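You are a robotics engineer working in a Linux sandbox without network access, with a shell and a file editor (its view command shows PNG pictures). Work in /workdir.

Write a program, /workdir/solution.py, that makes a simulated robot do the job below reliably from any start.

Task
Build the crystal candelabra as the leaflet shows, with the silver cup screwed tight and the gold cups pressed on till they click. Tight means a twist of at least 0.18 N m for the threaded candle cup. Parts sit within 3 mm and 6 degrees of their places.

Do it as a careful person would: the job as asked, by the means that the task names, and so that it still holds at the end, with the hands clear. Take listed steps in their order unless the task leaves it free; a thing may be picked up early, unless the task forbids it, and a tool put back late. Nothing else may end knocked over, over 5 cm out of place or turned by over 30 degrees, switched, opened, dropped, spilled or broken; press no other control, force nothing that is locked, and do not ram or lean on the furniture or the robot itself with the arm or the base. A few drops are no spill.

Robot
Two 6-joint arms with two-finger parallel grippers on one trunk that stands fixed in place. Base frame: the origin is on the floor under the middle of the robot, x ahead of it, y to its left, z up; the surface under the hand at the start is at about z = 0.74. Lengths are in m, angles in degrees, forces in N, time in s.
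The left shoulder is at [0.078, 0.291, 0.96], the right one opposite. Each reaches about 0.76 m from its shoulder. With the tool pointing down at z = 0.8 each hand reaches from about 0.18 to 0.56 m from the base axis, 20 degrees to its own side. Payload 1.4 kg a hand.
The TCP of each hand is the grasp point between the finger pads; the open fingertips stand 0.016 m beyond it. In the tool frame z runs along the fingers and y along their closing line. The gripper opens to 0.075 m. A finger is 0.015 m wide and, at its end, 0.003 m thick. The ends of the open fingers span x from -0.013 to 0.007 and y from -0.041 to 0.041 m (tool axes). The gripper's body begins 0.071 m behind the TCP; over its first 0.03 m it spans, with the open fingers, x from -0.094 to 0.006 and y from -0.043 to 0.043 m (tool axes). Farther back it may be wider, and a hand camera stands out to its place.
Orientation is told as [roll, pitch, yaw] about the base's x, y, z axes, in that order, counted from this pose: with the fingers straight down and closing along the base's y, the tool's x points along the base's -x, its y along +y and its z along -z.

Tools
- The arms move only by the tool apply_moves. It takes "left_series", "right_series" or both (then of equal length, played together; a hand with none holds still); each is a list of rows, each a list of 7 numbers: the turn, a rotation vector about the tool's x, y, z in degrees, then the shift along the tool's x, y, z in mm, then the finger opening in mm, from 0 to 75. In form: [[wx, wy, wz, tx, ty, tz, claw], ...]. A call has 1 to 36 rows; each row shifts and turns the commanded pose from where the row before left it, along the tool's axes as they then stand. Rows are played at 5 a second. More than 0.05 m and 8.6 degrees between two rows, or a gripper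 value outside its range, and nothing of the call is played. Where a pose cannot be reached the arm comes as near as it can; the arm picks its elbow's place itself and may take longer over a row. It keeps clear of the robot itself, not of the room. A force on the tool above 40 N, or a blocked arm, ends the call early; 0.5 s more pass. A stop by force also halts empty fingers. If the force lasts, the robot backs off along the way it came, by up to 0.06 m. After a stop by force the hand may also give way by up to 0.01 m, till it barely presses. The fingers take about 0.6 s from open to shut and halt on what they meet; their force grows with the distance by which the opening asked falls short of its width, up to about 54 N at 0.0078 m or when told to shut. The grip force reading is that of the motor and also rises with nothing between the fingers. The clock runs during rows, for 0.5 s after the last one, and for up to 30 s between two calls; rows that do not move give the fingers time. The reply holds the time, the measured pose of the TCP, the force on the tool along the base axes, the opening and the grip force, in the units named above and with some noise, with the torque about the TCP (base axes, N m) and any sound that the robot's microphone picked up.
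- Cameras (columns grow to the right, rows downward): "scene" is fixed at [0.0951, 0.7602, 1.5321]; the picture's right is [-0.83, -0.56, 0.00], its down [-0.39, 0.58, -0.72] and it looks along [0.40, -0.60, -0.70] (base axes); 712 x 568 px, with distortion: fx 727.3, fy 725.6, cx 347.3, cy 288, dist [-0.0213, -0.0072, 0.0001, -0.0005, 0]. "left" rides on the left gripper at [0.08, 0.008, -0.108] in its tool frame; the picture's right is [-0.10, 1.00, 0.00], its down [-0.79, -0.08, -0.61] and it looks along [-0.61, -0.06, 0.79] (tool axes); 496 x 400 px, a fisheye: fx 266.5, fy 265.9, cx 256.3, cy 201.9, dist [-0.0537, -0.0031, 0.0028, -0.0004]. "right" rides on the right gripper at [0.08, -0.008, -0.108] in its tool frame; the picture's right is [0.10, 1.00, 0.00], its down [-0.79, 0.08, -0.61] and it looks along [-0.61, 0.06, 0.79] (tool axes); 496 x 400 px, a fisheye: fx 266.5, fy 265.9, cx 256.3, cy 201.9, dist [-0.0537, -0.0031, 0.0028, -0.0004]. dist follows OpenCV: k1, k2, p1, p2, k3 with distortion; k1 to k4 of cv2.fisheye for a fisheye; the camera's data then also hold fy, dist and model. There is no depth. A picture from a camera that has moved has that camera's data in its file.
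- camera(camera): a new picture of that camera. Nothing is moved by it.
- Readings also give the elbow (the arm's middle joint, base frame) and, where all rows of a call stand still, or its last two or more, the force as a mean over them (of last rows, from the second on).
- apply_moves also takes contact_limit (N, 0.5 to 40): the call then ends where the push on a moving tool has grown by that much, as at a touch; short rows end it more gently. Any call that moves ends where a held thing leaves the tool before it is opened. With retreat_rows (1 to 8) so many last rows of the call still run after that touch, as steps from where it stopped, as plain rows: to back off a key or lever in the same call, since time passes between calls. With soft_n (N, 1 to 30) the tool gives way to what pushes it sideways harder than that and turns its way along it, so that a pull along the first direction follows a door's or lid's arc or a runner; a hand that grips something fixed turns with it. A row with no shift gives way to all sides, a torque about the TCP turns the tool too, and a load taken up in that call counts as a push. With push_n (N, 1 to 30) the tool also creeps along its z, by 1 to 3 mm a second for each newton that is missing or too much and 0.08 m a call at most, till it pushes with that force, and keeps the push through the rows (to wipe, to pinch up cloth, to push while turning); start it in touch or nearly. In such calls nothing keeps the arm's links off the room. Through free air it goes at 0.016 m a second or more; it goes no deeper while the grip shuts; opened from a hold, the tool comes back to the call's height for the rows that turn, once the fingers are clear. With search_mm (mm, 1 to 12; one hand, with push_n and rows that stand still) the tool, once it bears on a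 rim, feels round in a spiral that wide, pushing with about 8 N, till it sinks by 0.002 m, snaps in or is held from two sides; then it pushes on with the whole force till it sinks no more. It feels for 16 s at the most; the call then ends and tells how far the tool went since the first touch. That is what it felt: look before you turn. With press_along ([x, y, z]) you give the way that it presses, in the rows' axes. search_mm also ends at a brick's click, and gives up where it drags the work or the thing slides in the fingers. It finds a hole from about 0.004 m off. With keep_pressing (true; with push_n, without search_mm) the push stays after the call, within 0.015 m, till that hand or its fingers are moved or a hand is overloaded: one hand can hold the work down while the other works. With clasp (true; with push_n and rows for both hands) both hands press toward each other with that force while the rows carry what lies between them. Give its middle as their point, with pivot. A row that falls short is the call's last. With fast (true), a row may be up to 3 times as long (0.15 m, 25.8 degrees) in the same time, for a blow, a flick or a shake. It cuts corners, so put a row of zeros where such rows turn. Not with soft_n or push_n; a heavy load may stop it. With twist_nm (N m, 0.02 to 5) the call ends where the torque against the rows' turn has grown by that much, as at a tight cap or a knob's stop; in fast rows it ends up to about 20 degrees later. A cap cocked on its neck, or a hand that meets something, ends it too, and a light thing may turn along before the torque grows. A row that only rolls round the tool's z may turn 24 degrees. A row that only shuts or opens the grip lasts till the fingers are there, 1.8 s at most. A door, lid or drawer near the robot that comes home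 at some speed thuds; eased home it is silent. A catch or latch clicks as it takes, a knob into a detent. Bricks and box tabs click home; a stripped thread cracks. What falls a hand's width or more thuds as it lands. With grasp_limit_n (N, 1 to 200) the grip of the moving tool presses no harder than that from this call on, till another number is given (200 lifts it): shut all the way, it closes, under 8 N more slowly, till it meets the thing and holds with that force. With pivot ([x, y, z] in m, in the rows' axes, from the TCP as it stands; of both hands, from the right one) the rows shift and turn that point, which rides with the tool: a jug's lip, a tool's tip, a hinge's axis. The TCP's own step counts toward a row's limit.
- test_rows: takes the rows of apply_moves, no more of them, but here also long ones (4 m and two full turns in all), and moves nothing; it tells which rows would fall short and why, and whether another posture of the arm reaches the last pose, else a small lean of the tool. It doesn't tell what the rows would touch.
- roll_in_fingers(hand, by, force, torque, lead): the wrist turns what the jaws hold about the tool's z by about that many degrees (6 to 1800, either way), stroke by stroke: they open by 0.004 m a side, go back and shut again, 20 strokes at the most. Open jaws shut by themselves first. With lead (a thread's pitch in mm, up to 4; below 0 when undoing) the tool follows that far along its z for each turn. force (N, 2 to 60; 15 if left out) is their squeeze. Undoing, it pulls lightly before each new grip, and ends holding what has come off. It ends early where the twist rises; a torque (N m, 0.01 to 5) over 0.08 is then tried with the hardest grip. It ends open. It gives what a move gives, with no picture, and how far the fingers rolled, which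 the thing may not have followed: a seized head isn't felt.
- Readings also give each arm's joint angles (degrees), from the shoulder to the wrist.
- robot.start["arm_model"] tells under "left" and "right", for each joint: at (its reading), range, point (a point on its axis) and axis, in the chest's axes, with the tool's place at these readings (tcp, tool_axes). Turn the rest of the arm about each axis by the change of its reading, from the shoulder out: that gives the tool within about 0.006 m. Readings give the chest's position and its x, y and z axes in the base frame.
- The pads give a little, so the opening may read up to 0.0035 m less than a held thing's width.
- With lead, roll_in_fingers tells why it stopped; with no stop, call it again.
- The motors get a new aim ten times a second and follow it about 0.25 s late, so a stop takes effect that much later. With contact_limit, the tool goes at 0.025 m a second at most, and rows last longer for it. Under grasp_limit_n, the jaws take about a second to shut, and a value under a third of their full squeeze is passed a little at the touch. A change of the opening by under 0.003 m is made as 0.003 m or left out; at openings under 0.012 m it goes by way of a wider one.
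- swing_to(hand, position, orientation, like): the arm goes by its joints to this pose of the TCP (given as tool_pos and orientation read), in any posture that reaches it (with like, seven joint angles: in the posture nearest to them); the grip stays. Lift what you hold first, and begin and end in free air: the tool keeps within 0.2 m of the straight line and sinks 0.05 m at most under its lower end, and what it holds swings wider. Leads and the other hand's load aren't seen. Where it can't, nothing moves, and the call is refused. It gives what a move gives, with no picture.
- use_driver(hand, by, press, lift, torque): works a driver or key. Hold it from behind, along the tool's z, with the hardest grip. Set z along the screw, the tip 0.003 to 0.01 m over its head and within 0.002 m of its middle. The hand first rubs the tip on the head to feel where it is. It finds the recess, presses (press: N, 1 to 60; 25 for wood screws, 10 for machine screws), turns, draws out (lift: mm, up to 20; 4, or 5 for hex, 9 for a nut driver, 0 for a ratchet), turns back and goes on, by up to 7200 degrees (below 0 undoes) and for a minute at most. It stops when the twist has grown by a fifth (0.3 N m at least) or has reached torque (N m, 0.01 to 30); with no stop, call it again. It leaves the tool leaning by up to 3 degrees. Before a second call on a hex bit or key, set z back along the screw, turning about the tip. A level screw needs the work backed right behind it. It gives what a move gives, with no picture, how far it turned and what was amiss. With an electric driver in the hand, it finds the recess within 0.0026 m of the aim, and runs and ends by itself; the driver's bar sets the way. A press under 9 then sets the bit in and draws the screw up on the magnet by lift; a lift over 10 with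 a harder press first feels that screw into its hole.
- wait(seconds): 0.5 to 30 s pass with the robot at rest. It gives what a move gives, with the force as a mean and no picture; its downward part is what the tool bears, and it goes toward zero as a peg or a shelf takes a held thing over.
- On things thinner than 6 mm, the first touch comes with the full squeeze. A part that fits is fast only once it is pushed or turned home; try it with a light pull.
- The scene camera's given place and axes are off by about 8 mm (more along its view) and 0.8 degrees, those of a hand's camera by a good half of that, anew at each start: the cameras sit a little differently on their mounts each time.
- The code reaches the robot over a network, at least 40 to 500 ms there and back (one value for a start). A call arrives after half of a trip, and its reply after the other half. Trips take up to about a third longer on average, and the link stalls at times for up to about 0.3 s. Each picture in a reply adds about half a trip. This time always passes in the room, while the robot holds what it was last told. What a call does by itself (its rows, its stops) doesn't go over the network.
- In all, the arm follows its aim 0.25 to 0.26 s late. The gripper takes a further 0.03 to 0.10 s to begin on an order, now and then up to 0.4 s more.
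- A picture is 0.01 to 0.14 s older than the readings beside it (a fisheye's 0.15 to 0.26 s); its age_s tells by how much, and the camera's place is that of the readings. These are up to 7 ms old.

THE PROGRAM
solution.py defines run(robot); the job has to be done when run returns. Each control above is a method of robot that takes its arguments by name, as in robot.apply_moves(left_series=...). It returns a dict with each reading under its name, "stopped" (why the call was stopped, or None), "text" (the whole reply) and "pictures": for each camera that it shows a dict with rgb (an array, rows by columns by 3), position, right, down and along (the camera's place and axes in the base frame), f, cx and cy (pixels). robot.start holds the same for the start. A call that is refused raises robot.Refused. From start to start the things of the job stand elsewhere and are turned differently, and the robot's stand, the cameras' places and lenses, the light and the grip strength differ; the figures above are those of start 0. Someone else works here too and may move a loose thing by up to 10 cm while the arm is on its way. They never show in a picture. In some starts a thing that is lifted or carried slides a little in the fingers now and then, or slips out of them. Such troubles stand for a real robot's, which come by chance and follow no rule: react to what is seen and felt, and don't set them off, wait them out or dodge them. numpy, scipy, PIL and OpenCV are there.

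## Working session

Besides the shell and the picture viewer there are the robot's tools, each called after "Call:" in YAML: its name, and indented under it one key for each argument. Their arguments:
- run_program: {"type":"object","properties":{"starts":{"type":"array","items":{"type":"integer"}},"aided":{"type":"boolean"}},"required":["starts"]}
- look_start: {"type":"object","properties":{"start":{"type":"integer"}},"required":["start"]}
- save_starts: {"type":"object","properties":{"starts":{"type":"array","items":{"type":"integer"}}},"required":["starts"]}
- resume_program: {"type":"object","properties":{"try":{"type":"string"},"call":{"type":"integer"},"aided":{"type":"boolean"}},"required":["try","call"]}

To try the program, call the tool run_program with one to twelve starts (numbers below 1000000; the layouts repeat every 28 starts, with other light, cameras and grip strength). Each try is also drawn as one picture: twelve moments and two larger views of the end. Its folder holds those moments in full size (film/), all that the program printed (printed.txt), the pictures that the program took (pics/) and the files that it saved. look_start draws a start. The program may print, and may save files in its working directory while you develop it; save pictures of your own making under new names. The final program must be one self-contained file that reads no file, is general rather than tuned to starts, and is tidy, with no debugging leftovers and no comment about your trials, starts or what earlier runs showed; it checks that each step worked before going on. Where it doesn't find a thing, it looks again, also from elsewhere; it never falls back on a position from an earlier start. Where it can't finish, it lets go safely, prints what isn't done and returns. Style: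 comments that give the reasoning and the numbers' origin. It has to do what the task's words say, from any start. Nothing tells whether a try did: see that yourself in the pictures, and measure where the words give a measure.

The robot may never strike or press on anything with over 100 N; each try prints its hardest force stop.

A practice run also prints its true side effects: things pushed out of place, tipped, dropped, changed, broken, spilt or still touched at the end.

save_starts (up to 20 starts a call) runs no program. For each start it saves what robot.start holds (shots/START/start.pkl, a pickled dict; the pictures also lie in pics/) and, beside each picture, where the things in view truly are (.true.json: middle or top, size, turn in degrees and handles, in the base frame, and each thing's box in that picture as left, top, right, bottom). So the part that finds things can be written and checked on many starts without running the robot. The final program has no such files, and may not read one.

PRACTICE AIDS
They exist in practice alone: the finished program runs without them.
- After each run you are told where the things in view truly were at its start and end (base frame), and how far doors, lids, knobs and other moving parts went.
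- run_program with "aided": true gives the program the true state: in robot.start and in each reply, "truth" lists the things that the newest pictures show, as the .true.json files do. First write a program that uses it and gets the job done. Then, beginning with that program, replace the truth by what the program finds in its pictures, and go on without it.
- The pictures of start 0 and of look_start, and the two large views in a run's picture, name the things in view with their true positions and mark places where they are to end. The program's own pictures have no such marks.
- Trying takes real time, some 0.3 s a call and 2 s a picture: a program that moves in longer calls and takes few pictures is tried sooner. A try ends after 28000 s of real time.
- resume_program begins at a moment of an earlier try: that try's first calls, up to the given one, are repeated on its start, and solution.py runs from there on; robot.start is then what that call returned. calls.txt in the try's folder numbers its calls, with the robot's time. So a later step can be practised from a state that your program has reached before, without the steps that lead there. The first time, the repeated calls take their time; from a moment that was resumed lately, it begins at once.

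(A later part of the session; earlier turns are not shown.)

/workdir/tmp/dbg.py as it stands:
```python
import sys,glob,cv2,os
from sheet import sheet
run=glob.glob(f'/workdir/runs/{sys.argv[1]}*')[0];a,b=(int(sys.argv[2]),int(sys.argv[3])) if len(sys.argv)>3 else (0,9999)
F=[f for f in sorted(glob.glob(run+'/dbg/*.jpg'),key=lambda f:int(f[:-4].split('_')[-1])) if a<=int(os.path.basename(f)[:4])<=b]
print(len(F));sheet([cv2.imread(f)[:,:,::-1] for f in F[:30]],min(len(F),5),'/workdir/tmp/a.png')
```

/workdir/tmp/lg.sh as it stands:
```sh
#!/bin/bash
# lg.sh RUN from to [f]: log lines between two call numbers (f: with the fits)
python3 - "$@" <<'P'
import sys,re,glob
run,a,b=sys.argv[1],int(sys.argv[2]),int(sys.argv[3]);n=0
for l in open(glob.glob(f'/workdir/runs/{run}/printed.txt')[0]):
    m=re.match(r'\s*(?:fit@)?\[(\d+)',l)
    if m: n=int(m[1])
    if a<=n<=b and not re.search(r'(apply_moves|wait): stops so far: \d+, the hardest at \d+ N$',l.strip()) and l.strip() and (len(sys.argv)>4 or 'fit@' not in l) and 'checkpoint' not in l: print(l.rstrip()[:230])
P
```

```bash
cd /workdir; tmp/lg.sh 053_start38 284 1100 | grep -v "lower\|line_up\|lined\|entered" | cut -c1-170
```

```text
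[304] locate large ball 0.4 [-0.1   0.01 -0.09] 0.6
##### 4 cross arm
[304] TAKE cross arm at [0.37 0.17] left cost 1.1 pitch 24 z8 spot [ 3.  11.5] lean 24 lift 0.0
[314] closed True 11.1 lag [-0.1  -1.12  0.44]
[341] locate cross arm 0.46 [-0.02  0.65 -0.66] 0.3
##### 5 drop
[341] TAKE drop at [0.35 0.42] left cost 1.3 pitch 72 z52 spot [1.  9.5] lean 12 lift 0.0
[350] closed True 15.0 lag [-0.6  -0.29 -1.64]
[374] locate drop 0.4 [ 0.45 -0.26 -0.24] 1.1
##### 6 drop
[374] TAKE drop at [0.44 0.38] left cost 1.4 pitch 60 z52 spot [1.  9.5] lean 25 lift 0.0
[383] closed True 15.0 lag [ 0.42  0.27 -1.53]
[407] locate drop 0.45 [-0.85  0.14 -0.03] 0.2
##### 7 drop
[407] TAKE drop at [ 0.4  -0.52] right cost 1.7 pitch -36 z52 spot [ 3.  11.5] lean 49 lift 0.0
[416] closed True 14.7 lag [ 0.09 -0.46 -0.57]
[439] locate drop 0.51 [ 0.2  -0.19 -0.93] 0.8
##### 8 drop
[439] TAKE drop at [0.52 0.36] left cost 1.9 pitch -36 z52 spot [ 3.  11.5] lean 49 lift 0.0
[449] closed True 15.0 lag [ 0.6  -1.6   0.07]
   [472] displaced right [1.11 1.59 1.99]
[472] locate drop 0.46 [ 0.43 -0.43 -2.51] 0.7
##### 9 small ball
[472] TAKE small ball at [0.61 0.41] left cost 0.3 pitch 30 z15 spot [0. 6.] lean 30 lift 0.0
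[483] closed True 34.5 lag [-1.42 -0.5  -1.52]
[510] locate small ball 0.34 [0.4  0.67 0.06] 0.2
##### 10 drip dish
[510] TAKE drip dish at [ 0.37 -0.41] right cost 0.7 pitch 30 z8 spot [ 3.  11.5] lean 30 lift 0.0
[520] closed True 51.6 lag [-0.51  0.32  0.45]
[546] locate drip dish 0.37 [-0.04 -0.25 -0.23] 1.1
##### 11 drip dish
[546] TAKE drip dish at [ 0.38 -0.22] right cost 0.8 pitch 24 z8 spot [ 3.  11.5] lean 24 lift 0.0
[555] closed True 53.1 lag [0.65 1.27 0.37]
   [564] displaced left [ 2.87  0.04 -3.63]
[583] locate drip dish 0.46 [-0.24  0.02 -0.34] 1.1
##### 12 drip dish
[583] TAKE drip dish at [ 0.27 -0.23] right cost 0.8 pitch 30 z8 spot [ 3.  11.5] lean 30 lift 0.0
[593] closed True 51.6 lag [ 1.47  0.25 -0.74]
[616] locate drip dish 0.43 [-0.09 -0.8  -0.12] 1.1
##### 13 silver cup
[616] TAKE silver cup at [ 0.41 -0.32] right cost 0.2 pitch 138 z31 spot [0. 6.] lean 48 lift 0.0
[625] closed True 27.3 lag [-0.16 -1.57 -0.02]
[628] HANDOVER
[636] closed True 28.2 lag [ 1.68 -0.13 -2.67]
[663] locate silver cup 0.44 [-0.25  0.12 -0.12] 0.4
   [695] apply_moves: stopped in row 31 (right hand): the torque grew by the amount asked; the commanded pose is now the measured one
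[713] locate silver cup 0.48 [-0.65  0.39  0.65] 0.5
##### 14 gold cup
[713] TAKE gold cup at [ 0.48 -0.29] right cost 1.9 pitch 54 z25 spot [1.  9.5] lean 36 lift 0.0
[724] closed True 27.3 lag [-0.5  -1.15 -0.23]
   [751] apply_moves: heard: snap
[757] locate gold cup 0.46 [0.16 0.86 0.2 ] 0.8
##### 15 gold cup
[757] TAKE gold cup at [ 0.46 -0.1 ] right cost 0.2 pitch -96 z25 spot [0. 6.] lean 6 lift 0.0
[763] closed True 27.6 lag [ 0.54  2.36 -0.15]
[766] HANDOVER
[774] closed True 28.2 lag [ 0.77 -0.01  0.54]
   [803] apply_moves: heard: snap
[809] locate gold cup 0.42 [-0.46 -0.48  0.12] 0.2
##### 16 candle
[809] TAKE candle at [ 0.55 -0.29] right cost 0.1 pitch 42 z66 spot [-2.  1.] lean 42 lift 0.0
[818] closed True 20.1 lag [-0.56  0.23 -2.18]
[844] locate candle 0.39 [-0.58  0.25 -0.1 ] 0.8
##### 17 candle
[844] TAKE candle at [ 0.56 -0.23] right cost 0.1 pitch 42 z66 spot [-2.  1.] lean 42 lift 0.0
[853] closed True 20.1 lag [-0.63  1.38 -1.08]
   [861] displaced right [-2.7  -0.15  0.75]
   [862] displaced left [ 2.57  0.84 -0.67]
[881] locate candle 0.46 [ 0.33  0.25 -0.82] 0.3
##### 18 candle
[881] TAKE candle at [ 0.57 -0.17] right cost 0.1 pitch 42 z66 spot [-2.  1.] lean 42 lift 0.0
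[892] closed True 20.1 lag [-0.88 -0.85  0.57]
[919] locate candle 0.48 [-0.61 -0.21 -0.67] 0.4
[919] INSPECT
   [924] displaced right [-0.83  1.69 -2.27]
[924] locate drop 0.49 [ 0.44  0.73 -0.08] 0.6
[924] locate drop 0.41 [-0.28  0.62 -1.2 ] 1.1
[924] locate drop 0.0 [0. 0. 0.] 0.2
[929] locate drop 0.04 [-0.36 -0.04  1.02] 0.5
[929] NOTSEATED drop
[929] locate drop 0.38 [-0.15  0.92 -0.43] 1.0
   [923] displaced left [ 2.17 -1.46 -0.56]
   [924] displaced right [-1.96  2.11 -1.7 ]
[929] locate candle 0.38 [ 0.68 -0.46  0.35] 1.1
[929] locate candle 0.43 [ 0.99 -1.37 -0.64] 2.0
[929] locate candle 0.46 [-0.71 -2.12 -0.86] 0.4
##### 7 drop
[929] LOOKNEAR [ 0.32 -0.1   0.84] ['drop']
[942] still lost ['drop']
[942] LOOKROUND ['drop']
[1023] LOOKNEAR [ 0.82 -0.44  0.75] ['drop']
[1032] still lost ['drop']
[1032] LOOKNEAR [ 0.57 -0.12  0.74] ['drop']
[1041] still lost ['drop']
[1041] LOOKNEAR [ 0.55 -0.34  0.74] ['drop']
[1050] still lost ['drop']
[1050] LOOKNEAR [0.58 0.34 0.74] ['drop']
[1060] still lost ['drop']
[1060] LOOKNEAR [0.58 0.1  0.74] ['drop']
[1069] still lost ['drop']
[1069] LOOKNEAR [ 0.4  -0.04  0.74] ['drop']
[1079] still lost ['drop']
[1079] LOOKNEAR [ 0.24 -0.04  0.74] ['drop']
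[1088] still lost ['drop']
Trouble: no drop is to be found.
[1088] RECOVER 1
[1090] LOOKNEAR [ 0.32 -0.1   0.84] ['drop']
[1100] still lost ['drop']
[1100] LOOKNEAR [ 0.32 -0.1   0.84] ['drop']
```

View /workdir/runs/053_start38/film.png

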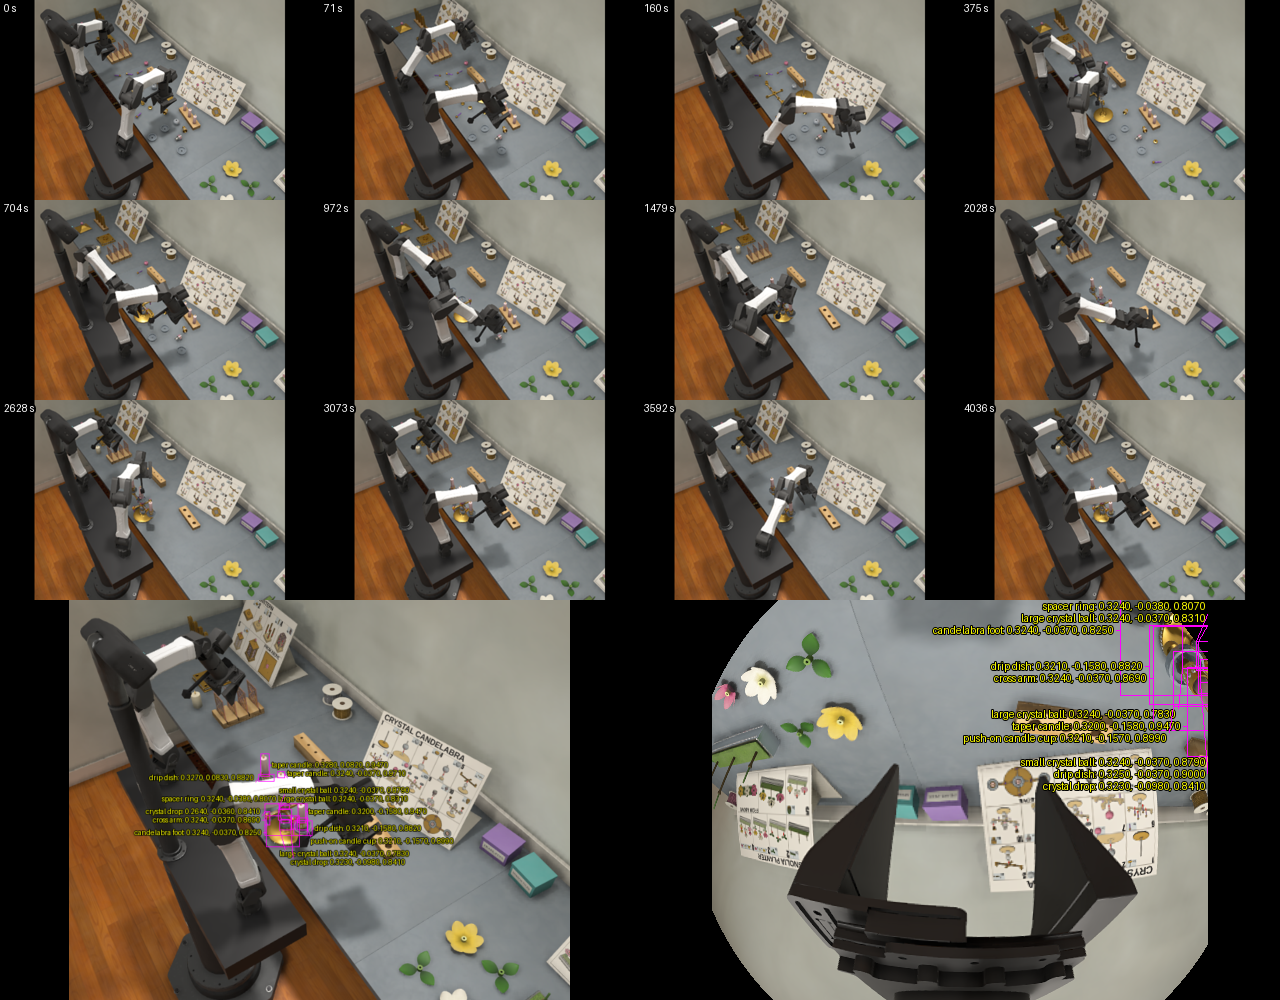

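```bash
cd /workdir; cat src/66_seat.py
```

```text
# ======================================================================================
# Bringing parts to their seats
# ======================================================================================

# How far the fingers should lean from a part's axis when they seat it, and within how much (degrees): enough
# for the camera to see the part's lower end and for the wrist to stay within its range, but no more.
PITCHES = {FOOT: (36, 12), DROP: (15, 60), GOLD_CUP: (20, 25), SILVER_CUP: (20, 25), CANDLE: (45, 25)}
PLAY = {DROP: 1.5, CANDLE: 0.8}  # how near to its seat's middle a part is brought before it enters (mm); else 0.6
HANDOVER = 1.5  # what it costs to pass a part to the other hand
THREAD, NOTCH = 1.25 * MM, 7.5 * DEG  # the rod's pitch, and the steps in which the silver cup is turned
SCREWED = UP * 158.5 * MM  # where it bears on the dish
# The twist (N m) that has to be read at two notches in a row: 0.18 is asked for, and the joints' friction
# adds 0.1 or so. At 0.5 the foot turns on the table, which spares the thread.
TIGHT = 0.29
FROM_ABOVE = square_grip(HOLDS[SILVER_CUP][0], 0, (-2, 2), 0.0)  # the grip in which it is turned
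OFF_CUP = FROM_ABOVE.width + 14 * MM  # the opening at which the fingers swing back round it


class Seat:
    """Where a part belongs on its host (mm, host's frame), and the height at which it first engages."""

    def __init__(self, shape, host, place, top):
        self.shape, self.host, self.place, self.play = shape, host, np.array(place) * MM, PLAY.get(shape, 0.6) * MM
        self.mouth = np.r_[self.place[:2], top * MM]
        self.depth = self.mouth[2] - self.place[2]

    def entered(self):
        """The part far enough in to be let go; the cross arm points across the table."""
        return Body(self.shape, Pose(about(2, 90 * DEG), self.host.pose @ self.mouth - UP * min(self.depth, 12 * MM)))


def ways_to_put(arm, body, obstacles):
    """How an arm can hold a part at this end pose, cheapest first."""
    pitch, spread = PITCHES.get(body.shape, (30, 25))
    grips = [grip for grip in grips_of(body.shape) if grip.seats]
    costs = {grip: grip.cost + 0.5 * ((grip.pitch - pitch) / spread) ** 2 for grip in grips}
    return reaches(arm, body, {grip: cost for grip, cost in costs.items() if cost < 4}, obstacles, 4.0, putting=True)


class Fitter(Handler):
    """Seats parts under the eyes of both cameras."""

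    def plan(self, parts, target):
        """The cheapest way to bring one of these parts to a target, or None.

        That is its cost, the reach for the part and, if the other hand is to take over, that one's ways to put it.
        """
        def best():
            return min([cost for cost, _, _ in plans], default=np.inf)

        obstacles, plans = self.obstacles(), []
        puts = {arm: ways_to_put(arm, target, self.obstacles(but=parts)) for arm in self.arms.values()}
        for arm in puts:
            for part in parts:
                costs = {put.grip: put.cost for put in puts[arm]}
                plans += [(reach.cost, reach, None) for reach in reaches(arm, part, costs, obstacles)]
        for arm in puts if target.shape is not FOOT else ():
            least = HANDOVER + min([put.cost for put in puts[arm.other]], default=np.inf)
            costs = {grip: grip.cost for grip in grips_of(target.shape) if least < best()}
            takes = [reach for part in parts for reach in reaches(arm, part, costs, obstacles, 2.0)]
            for reach in sorted(takes, key=lambda reach: reach.cost)[:16]:
                if reach.cost + least + 0.2 < best():
                    # The hands are given more room than they need, since a grip never comes out just as planned.
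                    found = meetings(arm, reach.grip.tool, reach.grip.width, puts[arm.other][:40], 3.8 * MM)
                    plans += [(reach.cost + cost + HANDOVER, reach, puts[arm.other]) for cost, _, _ in found[:1]]
        return cheapest(plans)

    def present(self, arm, seat):
        """Hold the part over its seat, with the other hand's camera on the spot; False if this arm cannot."""
        actual = arm.grip._replace(tool=arm.in_hand.inv())
        put = cheapest(reaches(arm, seat.entered(), {actual: 0.0}, self.obstacles(), putting=True))
        if put:
            self.attempt = arm, arm.joints(put.tool)
            self.travel(arm, arm.joints(put.tool.shifted(put.way)))
            self.watch(arm, seat)
        return bool(put)

    def watch(self, arm, seat):
        """Put the other hand where it sees the seat's mouth from the side, square to this hand's line of sight."""
        spot = seat.host.pose @ seat.mouth
        own = unit(((arm.tool @ arm.model.mount).p - spot) * [1, 1, 0])

        def merit(out):
            return -4 * (out @ own + 0.35) ** 2 - 6 * (out[:, 2] - 0.35) ** 2

        spots = spot + np.array([(x, y, 3) for x in (-9, 9) for y in (-9, 9)]) * MM
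        way_down = arm.joints(arm.tool.shifted(-UP * np.linspace(0, 20 * MM + min(seat.depth, 90 * MM), 4)[1:, None]))
        later = [body for q in way_down if np.isfinite(q).all() for body in arm.bodies(q)]
        self.face(arm.other, spot, merit, (0.14, 0.26), arm.bodies() + self.parts, spots, later)

    def see_build(self, pictures, again=False):
        """Follow the work as a whole, which no single stray edge can lead astray."""
        whole = self.family(next(part for part in self.parts if part.shape is FOOT))
        # Its heights are known better than a picture tells them, so each look begins from a level stack.
        for part in whole:
            place = part.host.pose @ part.place if part.host else np.r_[part.pose.p[:2], TABLE]
            part.pose = Pose(swing(part.pose.axis, UP) @ part.pose.R, place)
        others, before = self.others(*whole), [part.pose for part in whole]
        search(Guess(whole, freedom(np.array([2, 2, 1]) * MM)), pictures, others)
        # In postures unlike those of the survey a camera can be off by more than a fit draws in. So the work is
        # put where the first camera sees it, and the second camera where it agrees with that.
        shift = displacement(whole, pictures[0], others)
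        for part in whole:
            part.pose = part.pose.shifted(shift)
        for picture in pictures[1:]:
            self.arms[picture.hand].nudge[3:] -= displacement(whole, picture, others)
            picture.place(self.arms[picture.hand].nudge)
        # The cross arm is loose on the rod until the silver cup clamps it.
        swinging = [self.family(part) for part in whole if part.shape is CROSS_ARM]
        guesses = [Guess([part for part in whole if part not in sum(swinging, [])], freedom(1 * MM))]
        for bodies in swinging:
            guesses.append(Guess(bodies, freedom(0.6 * MM, 0.7 * DEG, 2.5 * DEG), bodies[0].pose.p))
            search(guesses[1], pictures, self.others(*bodies))
        fit(guesses, pictures, others, reach=3, play=2)
        # What is where it should be scores 0.3 or more, and what is not there at all 0.12 at most.
        if swinging and guesses[1].score < 0.25 and not again:
            for part, pose in zip(whole, before):
                part.pose = pose
            self.find_swing(swinging[0][0], pictures)
            self.see_build(pictures, True)
        elif guesses[0].seen > 400 and max(guess.score for guess in guesses) < 0.12:
            self.miss(whole[0])
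            raise Surprise("the work is no longer where it was")
        elif swinging and guesses[1].seen > 1000 and guesses[1].score < 0.12:
            raise Trouble("the cross arm does not show on the rod")

    def find_swing(self, cross, pictures):
        """See how far the cross arm has been turned about the rod."""
        others = self.others(*self.family(cross))
        guesses = [Guess([Body(CROSS_ARM, cross.pose @ spun(angle * DEG))], freedom(1.5 * MM, 0, 2 * DEG), cross.pose.p)
                   for angle in range(-90, 90, 5)]
        best = max(guesses, key=lambda guess: search(guess, pictures, others, 300, 1.5))
        cross.pose = Pose(best.bodies[0].pose.R, cross.pose.p)

    def aim(self, arm, seat, host):
        """Look at the held part and its seat's mouth with both cameras; `host` is moved to where the mouth shows."""
        pictures, part = [self.picture(arm), self.picture(arm.other)], arm.held
        if host is None:
            self.see_build(pictures)
            self.see_held(arm, pictures)
            host = Body(seat.host.shape, seat.host.pose)
        held, mouth = self.held_guess(arm), Guess([host], freedom(0.7 * MM), host.pose @ seat.mouth, 35 * MM)
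        others = self.others(part, seat.host)
        search(held, pictures, others + [host])
        search(mouth, pictures, others + [part], 150)
        fit([held, mouth], pictures, others, reach=3, play=2)
        arm.in_hand, part.score = arm.tool.inv() @ part.pose, held.score
        if held.score < 0.18:
            arm.grip = arm.grip._replace(square=False)  # so that it is set down and taken anew
            raise Trouble(f"the {part} does not show where it should be in the fingers")
        return host

    def has_given_way(self, arm):
        """Whether the held part has swivelled or slid up in the fingers, as a blocked one may with hardly any lag."""
        part, before = arm.held, arm.held.pose.p
        pictures, guess, others = [self.picture(arm), self.picture(arm.other)], self.held_guess(arm), self.others(part)
        search(guess, pictures, others)
        fit([guess], pictures, others, reach=3, play=2)
        risen, part.pose = (part.pose.p - before)[2], guess.start[0]
        return risen > 3 * MM or guess.score < 0.55 * part.score

    def hold_at(self, arm, place, up=UP):
        """Bring the held part upright, with its lowest point to a place."""
        pose = arm.held.pose
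        goal = Pose(swing(pose.axis, up) @ pose.R, place) @ arm.in_hand.inv()
        if arm.model.slack(arm.joints(goal)) < 1 * DEG:
            raise Trouble(f"the {arm.hand} arm cannot hold the {arm.held} upright")
        arm.glide(goal)
        if norm(arm.held.pose.p - place) > 8 * MM:
            raise Trouble(f"the {arm.hand} arm is held back")

    def line_up(self, arm, seat, aside):
        """Bring the held part just above its seat's mouth; returns the host as the cameras see it there."""
        part, up = arm.held, seat.host.pose.axis
        host = self.aim(arm, seat, None)
        if norm((host.pose @ seat.mouth - part.middle)[:2]) > 20 * MM:
            raise Surprise(f"the place for the {part} is not where it was")
        self.hold_at(arm, host.pose @ seat.mouth + up * 6 * MM + aside, up)
        mouth = self.aim(arm, seat, host).pose @ seat.mouth + aside
        # Always coming down, so that friction holds the joints back the same way as in the entry.
        for rise in (4, 3, 2.5, 2):
            if norm((part.pose.p - mouth)[:2]) < seat.play:
                break
            self.hold_at(arm, mouth + up * rise * MM, up)
        return host

    def lower(self, arm, depth, step):
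        """Move the held part straight down; returns how far it fell short."""
        before = arm.held.pose.p
        arm.glide(arm.tool.shifted(-UP * depth), step)
        return depth - (before - arm.held.pose.p)[2]

    def enter(self, arm, seat):
        """Start the held part on its seat. A blocked part shows as lag, since the soft wrist gives first."""
        part, deep = arm.held, min(8 * MM, seat.depth - 1.5 * MM)
        # If it does not go in where the cameras show the seat, it is tried a little to each side: farther
        # along this hand's line of sight than across it, since only the other camera tells that.
        along = unit(((arm.tool @ arm.model.mount).p - part.middle) * [1, 1, 0]) * MM
        across = np.cross(along, UP)
        for aside in (0 * along, 0 * along, 2.5 * along, -2.5 * along, 1.2 * across, -1.2 * across):
            host = self.line_up(arm, seat, aside)
            mouth = host.pose @ seat.mouth
            # Asking for the same depth again adds a newton or two of push, which helps it down a chamfer.
            for depth in (3 * MM, deep, deep, deep):
                self.lower(arm, part.pose.p[2] - mouth[2] + depth, 2.5 * MM)
                gone = mouth[2] - part.pose.p[2]
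                if gone < 0.5 * MM or norm((part.pose.p - mouth)[:2]) > 3 * MM + seat.play:
                    break
                if depth == deep and gone > deep - 2.5 * MM:
                    if self.has_given_way(arm):
                        break
                    return host
            arm.relax()
            self.hold_at(arm, mouth + UP * 14 * MM)
        raise Trouble(f"the {part} does not go onto its place")

    def sink(self, arm, seat, host):
        """Take the part down as far as the hand has room to; it slides the rest."""
        depths = np.linspace(0, arm.held.pose.p[2] - (host.pose @ seat.place)[2], 40)
        q = arm.joints(arm.tool.shifted(-UP * depths[:, None]))
        ok = arm.model.slack(q) > 1 * DEG
        ok[ok] = arm.clearance(q[ok], self.obstacles(arm), arm.gap + SPARE / 2) > 2.5 * MM
        left = depths[max(0, np.argmin(np.r_[ok, False]) - 1)] - 1 * MM
        while left > 1 * MM:
            depth = min(left, 40 * MM)
            left -= depth
            if self.lower(arm, depth, 6 * MM) > 4 * MM:  # more than friction leaves of a move: it rests on something
                break

    def locate(self, part, seat, pictures):
        """Fit a part near its seat; returns the score, and the offset from the seat as the same pictures show that."""
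        part.host, part.built = None, False
        self.see_build(pictures)
        part.pose = Pose(swing(part.pose.axis, seat.host.pose.axis) @ part.pose.R, seat.host.pose @ seat.place)
        guess = Guess([part], freedom(np.array([1, 1, 2.5]) * MM, 2 * DEG, 3 * DEG * (part.shape is CROSS_ARM)))
        search(guess, pictures, self.others(part))
        host = Body(seat.host.shape, seat.host.pose)
        around = Guess([host], freedom(0.7 * MM), host.pose @ seat.place, 45 * MM)
        fit([guess, around], pictures, self.others(part, seat.host), play=2)
        return guess.score * min(guess.seen / 100, 1), part.pose.p - host.pose @ seat.place

    def sits(self, part, seat, pictures):
        """Whether the part shows in its seat, in these pictures or from two new sides; it is then taken as built.

        The cameras tell its place to 2 mm or so, and a part that has got that near slides home by its own weight.
        """
        for again in (False, True):
            score, off = self.locate(part, seat, self.view_build(part.middle) if again else pictures)
            if score > 0.15 and norm(off) < 4 * MM:
                part.built, part.host, part.place = True, seat.host, seat.place
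                return True
        return False

    def view_build(self, spot):
        """A picture of a spot on the work by each hand, from its own side."""
        for arm in self.arms.values():
            wish = unit(np.array([-0.3, SIDE[arm.hand], 0.7]))
            self.face(arm, spot, lambda out: 6 * out @ wish, (0.16, 0.3))
        return [self.picture(arm) for arm in self.arms.values()]

    def press(self, arm):
        """Push a gold cup straight down its peg until it clicks.

        That takes some 10 N; at about 21 N the foot would tip over its rim.
        """
        arm.set_claw(0, grasp_limit_n=45)  # so that the pads do not slide under that push
        tool, lag = arm.tool, arm.lag * [1, 1, 1, 1, 1, 0]
        for push in (4, 7, 10, 12, 14, 16, 18, 19.5):
            if "snap" not in self.heard:
                tool = tool.shifted(UP * (arm.tool.p - tool.p)[2])
                arm.load = np.r_[UP * push, arm.in_hand.p]
                arm.play([arm.command(arm.joints(tool), arm.load).plus(lag)] * 3)
        arm.glide(arm.tool, load=NO_LOAD)
        arm.held.fast = "snap" in self.heard

    def press_again(self, cup):
        """Take a new grip on a gold cup that sits on its peg, and press it."""
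        self.see_build(self.view_build(cup.middle))
        puts = [put for arm in self.arms.values() for put in ways_to_put(arm, cup, self.obstacles(but=[cup]))]
        if not (put := cheapest(puts)):
            raise Trouble("no hand has room to press the gold cup")
        arm, self.heard = put.arm, ""
        arm.claw = put.opening
        self.travel(arm, arm.joints(put.tool.shifted(put.way)))
        arm.approach(put.tool, put.way, 6 * MM)
        if self.close_on(arm, cup, put.grip):
            self.press(arm)
        self.let_go(arm)
        self.back_off(arm)
        if not cup.fast:
            raise Trouble("the gold cup does not click")

    def screw(self, cup):
        """Run the silver cup down its thread stroke by stroke, then tighten it."""
        obstacles = self.obstacles(but=[cup])
        ranges = [(arm, stroke_range(arm, cup, obstacles)) for arm in self.arms.values()]
        arm, tools = max(ranges, key=lambda choice: len(choice[1].p))
        if (count := len(tools.p)) < 5:
            raise Trouble("no hand has room to turn the silver cup")
        above = arm.joints(tools[:, None].shifted(UP * np.array([[32], [16]]) * MM))
        at = entry = int(np.argmin(strain(arm, above).sum(1) + 0.01 * np.arange(count)))  # where it can come and go
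        self.park(arm.other)
        arm.claw = OFF_CUP
        self.travel(arm, above[at, 0])
        self.see_build([self.picture(arm)])
        tools = tools.shifted(cup.pose.p - (tools[0] @ FROM_ABOVE.tool.inv()).p)
        arm.approach(tools[at], UP * 32 * MM, 6 * MM)

        def turn_to(index, gripping=False, **options):
            """Turn the hand about the cup, and follow its thread down if gripping it; returns why that was stopped."""
            nonlocal at, tools
            steps = np.linspace(at, index, abs(index - at) + 1).astype(int)
            sinking = np.minimum((steps - at) * gripping * THREAD * NOTCH / (2 * math.pi), cup.place[2] - SCREWED[2])
            line = arm.command(arm.joints(tools[steps].shifted(-UP * sinking[:, None])), NO_LOAD)
            stopped = arm.play([line[k] for k in [*range(len(steps)), -1, -1]], **options)
            at = int(np.argmin(norm(tools.R[:, :, 0] - arm.tool.R[:, 0]))) if stopped else index
            sunk = UP * sinking[np.argmin(np.abs(steps - at))]
            tools, cup.place, cup.pose = tools.shifted(-sunk), cup.place - sunk, cup.pose.shifted(-sunk)
            return stopped

        def regrip(index, force):
            arm.relax()
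            arm.set_claw(OFF_CUP)
            turn_to(index)
            arm.set_claw(0, grasp_limit_n=force)
            if abs(arm.gap - FROM_ABOVE.width) > 5 * MM:
                raise Trouble(f"the fingers shut to {arm.gap / MM:.1f} mm on the silver cup")

        # It takes about 3.3 turns. Where the twist rises, it is tried notch by notch with the hardest grip.
        for _ in range(math.ceil(7 * 2 * math.pi / NOTCH / (count - 1))):
            regrip(0, 30)
            if turn_to(count - 1, True, twist_nm=0.12):
                regrip(max(0, count // 2 - 8), 200)
                twists = [0]
                while at < count - 1 and not turn_to(at + 1, True):
                    twists.append(arm.reading("ft_torque")[2])
                    if min(twists[-2:]) > TIGHT:
                        arm.relax()
                        arm.set_claw(OFF_CUP)
                        turn_to(entry)
                        return self.back_off(arm)
        raise Trouble("the silver cup does not get tight")

    def tighten(self, cup):
        """Screw the silver cup on, and see that it has come down onto the dish."""
        self.screw(cup)
        seat = Seat(SILVER_CUP, cup.host, SCREWED / MM, ROD_TOP)
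        _, off = self.locate(cup, seat, self.view_build(cup.middle))
        cup.host, cup.built, cup.place = seat.host, True, seat.place
        if off[2] > 2.5 * MM:  # two turns short, which is more than the cameras can be wrong by
            cup.place = seat.place + UP * min(off[2], 4 * MM)
            raise Trouble("the silver cup is tight before it is down")
        cup.fast = True


def stroke_range(arm, cup, obstacles):
    """The longest run of tool poses round the cup, clockwise from above, that an arm can pass through."""
    tools = Pose(about(2, np.arange(32, -32, -1) * NOTCH), cup.pose.p) @ FROM_ABOVE.tool
    q = arm.joints(tools)
    ok = (arm.model.slack(q) > 4 * DEG) & (arm.model.slack(arm.joints(tools.shifted(UP * 3 * MM))) > 3 * DEG)
    ok[ok] = arm.clearance(q[ok], obstacles, OFF_CUP) > 4 * MM
    runs, _ = ndimage.label(ok)
    return tools[np.nonzero(runs == 1 + np.argmax(np.bincount(runs, minlength=2)[1:]))[0]]
```

```bash
cd /workdir; cat src/70_build.py; tmp/lg.sh 053_start38 919 929 f; cd tmp; rm -f a.png; python3 dbg.py 053_start38 920 929
```

```text
# ======================================================================================
# The job
# ======================================================================================

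# The leaflet's steps: the part, the step whose part bears it, its place on that one and the height at which
# it first engages (mm). The heights add up from the parts' sizes. The far drop is hung first, so that the
# hand need not reach over the others.
STEPS = [(FOOT, None, (0, 0, 0), 0),
         (LARGE_BALL, 0, (0, 0, 26), ROD_TOP), (RING, 0, (0, 0, 60), ROD_TOP), (LARGE_BALL, 0, (0, 0, 74), ROD_TOP),
         (CROSS_ARM, 0, (0, 0, 108), ROD_TOP),
         *[(DROP, 4, eye - (0, 0, 37), 10) for eye in EYES[[3, 0, 1, 2]]],
         (SMALL_BALL, 0, (0, 0, 124), ROD_TOP), (DISH, 0, (0, 0, 154), ROD_TOP),
         *[(DISH, 4, post + (0, 0, 28), 42) for post in POSTS],
         (SILVER_CUP, 0, (0, 0, 163), ROD_TOP), *[(GOLD_CUP, 4, post + (0, 0, 33), 42) for post in POSTS],
         (CANDLE, 13, (0, 0, 19), 41), (CANDLE, 14, (0, 0, 13), 35), (CANDLE, 15, (0, 0, 13), 35)]
# What a step may fail with: besides a Trouble, geometry that has no solution shows as one of the others.
MISHAPS = (Trouble, ValueError, LookupError, ArithmeticError, cv2.error)


def ghost_at(site):
    """The finished candelabra at a site, step by step."""
    bodies = [Body(FOOT, Pose(about(2, 90 * DEG), site))]
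    for shape, host, place, _ in STEPS[1:]:
        bodies.append(Body(shape, bodies[host].pose @ placed(np.array(place) * MM)))
    return bodies


class Builder(Fitter):
    """Works through the leaflet."""

    def __init__(self, robot):
        super().__init__(robot)
        self.build = {}  # for each step that is done, its part

    def loose(self, shape):
        """The parts of a shape that are still to be used; lost ones are looked for once they are needed."""
        for looked in (False, True):
            if parts := [part for part in self.parts if part.shape is shape and not part.built]:
                return parts
            if not looked:
                self.restock([part.middle for part in self.lost if part.pose and part.shape is shape])
        raise Trouble(f"no {shape.name} is to be found")

    def choose_site(self):
        """The site in front of the chest where least is in the way."""
        sites = grid(np.arange(0.32, 0.45, 0.01), np.arange(-0.14, 0.15, 0.01), [TABLE]).reshape(-1, 3)
        sites = sites[from_shoulder(sites) < 0.395]  # farther out no hand can point straight down at the silver cup
        outlines = [body.dots()[:, :2] for body in ghost_at(np.zeros(3))]
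        base, whole = cKDTree(outlines[0]), cKDTree(np.concatenate(outlines))
        # For each kind of thing: what it has to be clear of, from and to which distance (mm) that matters, and how
        # much. What is used early has only the foot to fear; what stays where it is must leave room for the hands.
        needs = {FOOT: (base, 0, 1, 0), LARGE_BALL: (base, 10, 30, 1), RING: (base, 10, 30, 1),
                 CROSS_ARM: (base, 10, 30, 3), EMPTY_BLOCK: (whole, 10, 50, 20), CANDLE_BLOCK: (whole, 10, 110, 20),
                 None: (whole, 10, 50, 20)}
        cost = 4 * np.abs(sites[:, 1])
        for shape, dots in [(part.shape, part.dots()) for part in self.parts if not part.host] + [(None, self.clutter)]:
            tree, near, far, weight = needs.get(shape, (whole, 15, 70, 1))
            offsets = (thin_out(dots * [1, 1, 0], 8 * MM) - sites[:, None])[..., :2]
            gap = tree.query(offsets, distance_upper_bound=far * MM)[0].min(1, initial=1) / MM
            cost += weight * np.clip((far - gap) / (far - near), 0, 1) ** 2
        return sites[np.argmin(cost)]

    def in_the_way(self, part):
        """Whether a part lies where the foot is to stand, or could not be reached once the work has grown."""
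        if part.shape not in PINCHES and part.shape is not CROSS_ARM or norm(part.middle - self.ghost[0].middle) > 0.3:
            return False
        if not part.host and self.ghost[0].distance(part.dots()).min() < 10 * MM:
            return True
        last = max(k for k, body in enumerate(self.ghost) if body.shape is part.shape)
        now, then = (self.easiest(part, self.obstacles(but=self.loose(FOOT), more=self.ghost[:k])) for k in (0, last))
        return bool(now) and (not then or then.cost > now.cost + 1.2)

    def place_foot(self):
        """Clear a site and stand the foot on it."""
        foot, = self.loose(FOOT)
        self.ghost = self.ghost or ghost_at(self.choose_site())
        site = self.ghost[0].pose.p
        for _ in range(len(STEPS)):
            if parts := [part for part in self.parts if self.in_the_way(part)]:
                self.fetch_one(parts)
            else:
                break
        if norm(foot.pose.p - site) > 8 * MM:
            if not (plan := self.plan([foot], self.ghost[0])):
                raise Trouble("no hand can move the foot")
            arm = plan[1].arm
            self.take(plan[1])
            self.see_held(arm, [self.picture(arm)])
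            self.set_down(arm, site=site)
            foot.pose = placed(np.r_[foot.pose.p[:2], TABLE])
            if not self.confirm(foot, [self.picture(arm)]) or norm(foot.pose.p - site) > 8 * MM:
                self.miss(foot)
                raise Trouble("the foot does not stand at its site")
        foot.built, self.ghost = True, ghost_at(foot.pose.p)
        return foot

    def fetch_one(self, parts):
        """Move one of these parts to a spare spot or, if none can be got hold of, one of their neighbours."""
        near = [other for part in parts for other in self.others(*parts) if other.shape in PINCHES and not other.built
                and norm(other.middle - part.middle) < 0.1]
        for part in sorted(parts, key=lambda part: part.misses) + near:
            if self.fetch(part):
                return
        raise Trouble(f"no hand can get hold of the {parts[0]}")

    def pick(self, seat):
        """Get a part for a seat into a hand; returns the arm, and the other hand's ways if that is to take over."""
        for arm in self.arms.values():
            if arm.held:  # from the try before
                if arm.held.shape is seat.shape and arm.grip.square:
                    return arm, None
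                self.set_down(arm)
        # A part that is very awkward to take where it lies is first moved with whatever grip is easiest.
        for limit in (7, np.inf, np.inf, np.inf):
            if (plan := self.plan(parts := self.loose(seat.shape), seat.entered())) and plan[0] < limit:
                self.take(plan[1])
                return plan[1].arm, plan[2]
            self.fetch_one(parts)
        raise Trouble(f"no hand can bring the {seat.shape.name} to its place")

    def install(self, seat):
        """Bring a part to its seat, and return it."""
        arm, puts = self.pick(seat)
        part = arm.held
        self.see_held(arm, [self.picture(arm)])
        if puts or not self.present(arm, seat):
            self.hand_over(arm, puts or ways_to_put(arm.other, seat.entered(), self.obstacles()))
            if not self.present(arm := arm.other, seat):
                raise Trouble(f"the {part} sits awry in the fingers")
        self.heard = ""
        try:
            self.sink(arm, seat, self.enter(arm, seat))
            if part.shape is GOLD_CUP:
                self.press(arm)
            self.let_go(arm)
        except Slip:  # it may well have slid into its place
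            self.regain(part, part.pose)
            arm.set_claw(arm.width + SPARE)
        part.pose = Pose(swing(part.pose.axis, UP) @ part.pose.R, seat.host.pose @ seat.place)
        self.back_off(arm)
        if not self.sits(part, seat, [self.picture(arm), self.picture(arm.other)]):
            self.lose(part)
            raise Trouble(f"the {part} does not show in its place")
        if part.shape is CROSS_ARM and part.pose.R[1, 0] < 0:
            part.pose = part.pose @ spun(math.pi)  # both ends are alike; the steps count from the left one
        return part

    def free_hands(self, keep=False):
        """Set down (or keep) the part in hand and let go of anything else, wherever a step was broken off."""
        for arm in sorted(self.arms.values(), key=lambda arm: bool(arm.held)):
            arm.relax()
            if arm.held and not arm.held.built:
                if not keep:
                    self.set_down(arm)
            elif arm.held or not arm.claw:
                arm.held = None
                arm.set_claw(min(max(arm.gap, arm.width or 0) + SPARE, WIDE_OPEN))
                self.back_off(arm)

    def recover(self, keep):
        """Lift the hands over whatever may have been moved, free them, and look for what has got lost."""
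        for arm in self.arms.values():
            for veil in self.veils():
                under = veil[0, 2] + 25 * MM - TABLE - min(height(body) for body in arm.bodies() + [arm.held] if body)
                if under > 0 and norm(veil - arm.tool.p).min() < 0.15:
                    q = arm.line(arm.tool, arm.tool.shifted(UP * under))
                    arm.glide(forward(arm.model.base, q[max(0, np.argmin(np.r_[arm.model.slack(q) > 0, False]) - 1)]))
        self.free_hands(keep and not self.veils())
        if not any(arm.held for arm in self.arms.values()):
            self.restock([part.middle for part in self.lost if part.pose], thorough=bool(self.veils()))

    def insist(self, action, *arguments, tries=8):
        """Do something; when it goes wrong, tidy up and begin it again, every other time with the part still in hand.

        A posture that has failed is shunned from then on. A surprise counts as a third of a try only.
        """
        failures = surprises = 0
        for arm in self.arms.values():
            arm.shunned = arm.shunned[:0]
        while failures + surprises / 3 < tries:
            try:
                self.attempt = None
                if failures or surprises:
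                    self.recover(keep=bool(self.build) and (failures % 2 or not failures))
                return action(*arguments)
            except Surprise as trouble:
                print(f"Trouble: {trouble}.")
                surprises += 1
            except MISHAPS as trouble:
                print(f"Trouble: {trouble}.")
                failures += 1
                for arm, posture in [self.attempt] if self.attempt else []:
                    arm.shunned = np.r_[arm.shunned, [posture]]
        raise Trouble("too many tries have failed")

    def seat(self, step):
        shape, host, place, top = STEPS[step]
        return Seat(shape, self.build[host], place, top)

    def do_step(self, step):
        """Do one step of the leaflet; it counts as done only once it has been seen, heard or felt to be."""
        if not step:
            self.build[step] = self.insist(self.place_foot)
            return
        part = self.insist(lambda: self.install(self.seat(step)))
        if part.shape is SILVER_CUP:
            self.insist(self.tighten, part)
        if part.shape is GOLD_CUP and not part.fast:
            self.insist(self.press_again, part, tries=3)
        self.build[step] = part

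    def inspect(self):
        """Look the finished work over; a drop or a candle that has been knocked out since counts as not done."""
        pictures = self.view_build(self.build[4].middle)
        for step, part in list(self.build.items()):
            if part.shape in (DROP, CANDLE) and not self.sits(part, self.seat(step), pictures):
                del self.build[step]
                self.lose(part)

    def assemble(self):
        """Find the kit, work through the leaflet, and mend what the last look shows to be amiss."""
        spots = self.insist(self.survey, tries=2)
        self.insist(lambda: self.restock(spots, thorough=bool(self.veils())), tries=3)
        for _ in range(2):
            for step in range(len(STEPS)):
                if step not in self.build:
                    self.do_step(step)
            self.insist(self.inspect, tries=2)
            if len(self.build) == len(STEPS):
                break

    def withdraw(self):
        """Set down whatever is still held, and take both hands clear of the work."""
        self.free_hands()
        for arm in self.arms.values():
            self.park(arm)


def run(robot):
    builder = Builder(robot)
    for stage in (builder.assemble, lambda: builder.insist(builder.withdraw, tries=3)):
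        try:
            stage()
        except MISHAPS as trouble:
            print(f"Giving up: {trouble}.")
    undone = collections.Counter(shape.name for step, (shape, *_) in enumerate(STEPS) if step not in builder.build)
    if undone:
        print("Not done:", ", ".join(f"{count} x {name}" for name, count in undone.items()))
    else:
        print("The candelabra is built.")
[919] locate candle 0.48 [-0.61 -0.21 -0.67] 0.4
[919] INSPECT
   [924] displaced right [-0.83  1.69 -2.27]
   fit@[923, 924] foot s=0.39 n=1795 d=[0.22 0.09 0.19] r=[0. 0. 0.]; cross arm s=0.36 n=4396 d=[-0.26 -0.27 -0.29] r=[ 0.06 -0.06  0.03]
   fit@[923, 924] drop s=0.49 n=206 d=[0.46 0.88 0.44] r=[-0.2  -0.53  0.  ]; cross arm s=0.61 n=57 d=[0.31 0.05 0.52] r=[0. 0. 0.]
[924] locate drop 0.49 [ 0.44  0.73 -0.08] 0.6
   fit@[923, 924] foot s=0.39 n=1757 d=[-0.04 -0.28  0.02] r=[0. 0. 0.]; cross arm s=0.34 n=4538 d=[-0.29 -0.72 -0.27] r=[-0.06 -0.34 -0.05]
   fit@[923, 924] drop s=0.41 n=151 d=[ 0.26  0.07 -1.19] r=[1.18 0.28 0.  ]; cross arm s=0.27 n=50 d=[0.38 0.1  0.01] r=[0. 0. 0.]
[924] locate drop 0.41 [-0.28  0.62 -1.2 ] 1.1
   fit@[923, 924] foot s=0.39 n=1802 d=[0.14 0.06 0.23] r=[0. 0. 0.]; cross arm s=0.37 n=4594 d=[-0.38 -0.05  0.02] r=[ 0.19 -0.04  0.09]
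   fit@[923, 924] drop s=0.00 n=0 d=[0. 0. 0.] r=[0. 0. 0.]; cross arm s=0.00 n=0 d=[0. 0. 0.] r=[0. 0. 0.]
[924] locate drop 0.0 [0. 0. 0.] 0.2
   fit@[928, 929] foot s=0.36 n=2336 d=[-0.25  0.59 -0.32] r=[0. 0. 0.]; cross arm s=0.40 n=3933 d=[-0.38  0.22 -0.33] r=[ 0.28 -0.19 -0.15]
   fit@[928, 929] drop s=0.12 n=39 d=[-0.13  0.16  1.07] r=[-0.33 -0.31  0.  ]; cross arm s=0.44 n=13 d=[0.4  0.01 0.05] r=[0. 0. 0.]
[929] locate drop 0.04 [-0.36 -0.04  1.02] 0.5
[929] NOTSEATED drop
   fit@[923, 924] foot s=0.38 n=1762 d=[-0.07  0.01 -0.12] r=[0. 0. 0.]; cross arm s=0.32 n=4381 d=[-0.2  -0.12 -0.28] r=[-0.08 -0.63  0.18]
   fit@[923, 924] drop s=0.38 n=299 d=[ 0.36  0.42 -0.2 ] r=[ 0.9 -0.   0. ]; cross arm s=0.69 n=104 d=[ 0.51 -0.01  0.23] r=[0. 0. 0.]
[929] locate drop 0.38 [-0.15  0.92 -0.43] 1.0
   [923] displaced left [ 2.17 -1.46 -0.56]
   [924] displaced right [-1.96  2.11 -1.7 ]
   fit@[923, 924] foot s=0.40 n=1370 d=[0.31 0.21 0.19] r=[0. 0. 0.]; cross arm s=0.37 n=4586 d=[-0.3  -0.02 -0.19] r=[ 0.1  -0.15  0.04]
   fit@[923, 924] candle s=0.38 n=412 d=[-0.25 -0.1   0.59] r=[-0.54 -0.93  0.  ]; silver cup s=0.27 n=288 d=[-0.07 -0.14  0.25] r=[0. 0. 0.]
[929] locate candle 0.38 [ 0.68 -0.46  0.35] 1.1
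   fit@[923, 924] foot s=0.40 n=1728 d=[-0.08  0.05  0.29] r=[0. 0. 0.]; cross arm s=0.35 n=4250 d=[-0.43  0.04  0.19] r=[ 0.28 -0.39 -0.03]
   fit@[923, 924] candle s=0.43 n=454 d=[ 0.22  0.21 -0.52] r=[-1.58 -1.06  0.  ]; gold cup s=0.63 n=344 d=[0.2  0.11 0.15] r=[0. 0. 0.]
[929] locate candle 0.43 [ 0.99 -1.37 -0.64] 2.0
   fit@[923, 924] foot s=0.40 n=1726 d=[-0.02 -0.01  0.36] r=[0. 0. 0.]; cross arm s=0.40 n=3659 d=[-0.47 -0.31  0.01] r=[ 0.01 -0.09  0.03]
   fit@[923, 924] candle s=0.46 n=1012 d=[-0.66 -2.04 -0.24] r=[-0.01 -0.32  0.  ]; gold cup s=0.58 n=395 d=[0.35 0.07 0.62] r=[0. 0. 0.]
[929] locate candle 0.46 [-0.71 -2.12 -0.86] 0.4
##### 7 drop
[929] LOOKNEAR [ 0.32 -0.1   0.84] ['drop']
32
```

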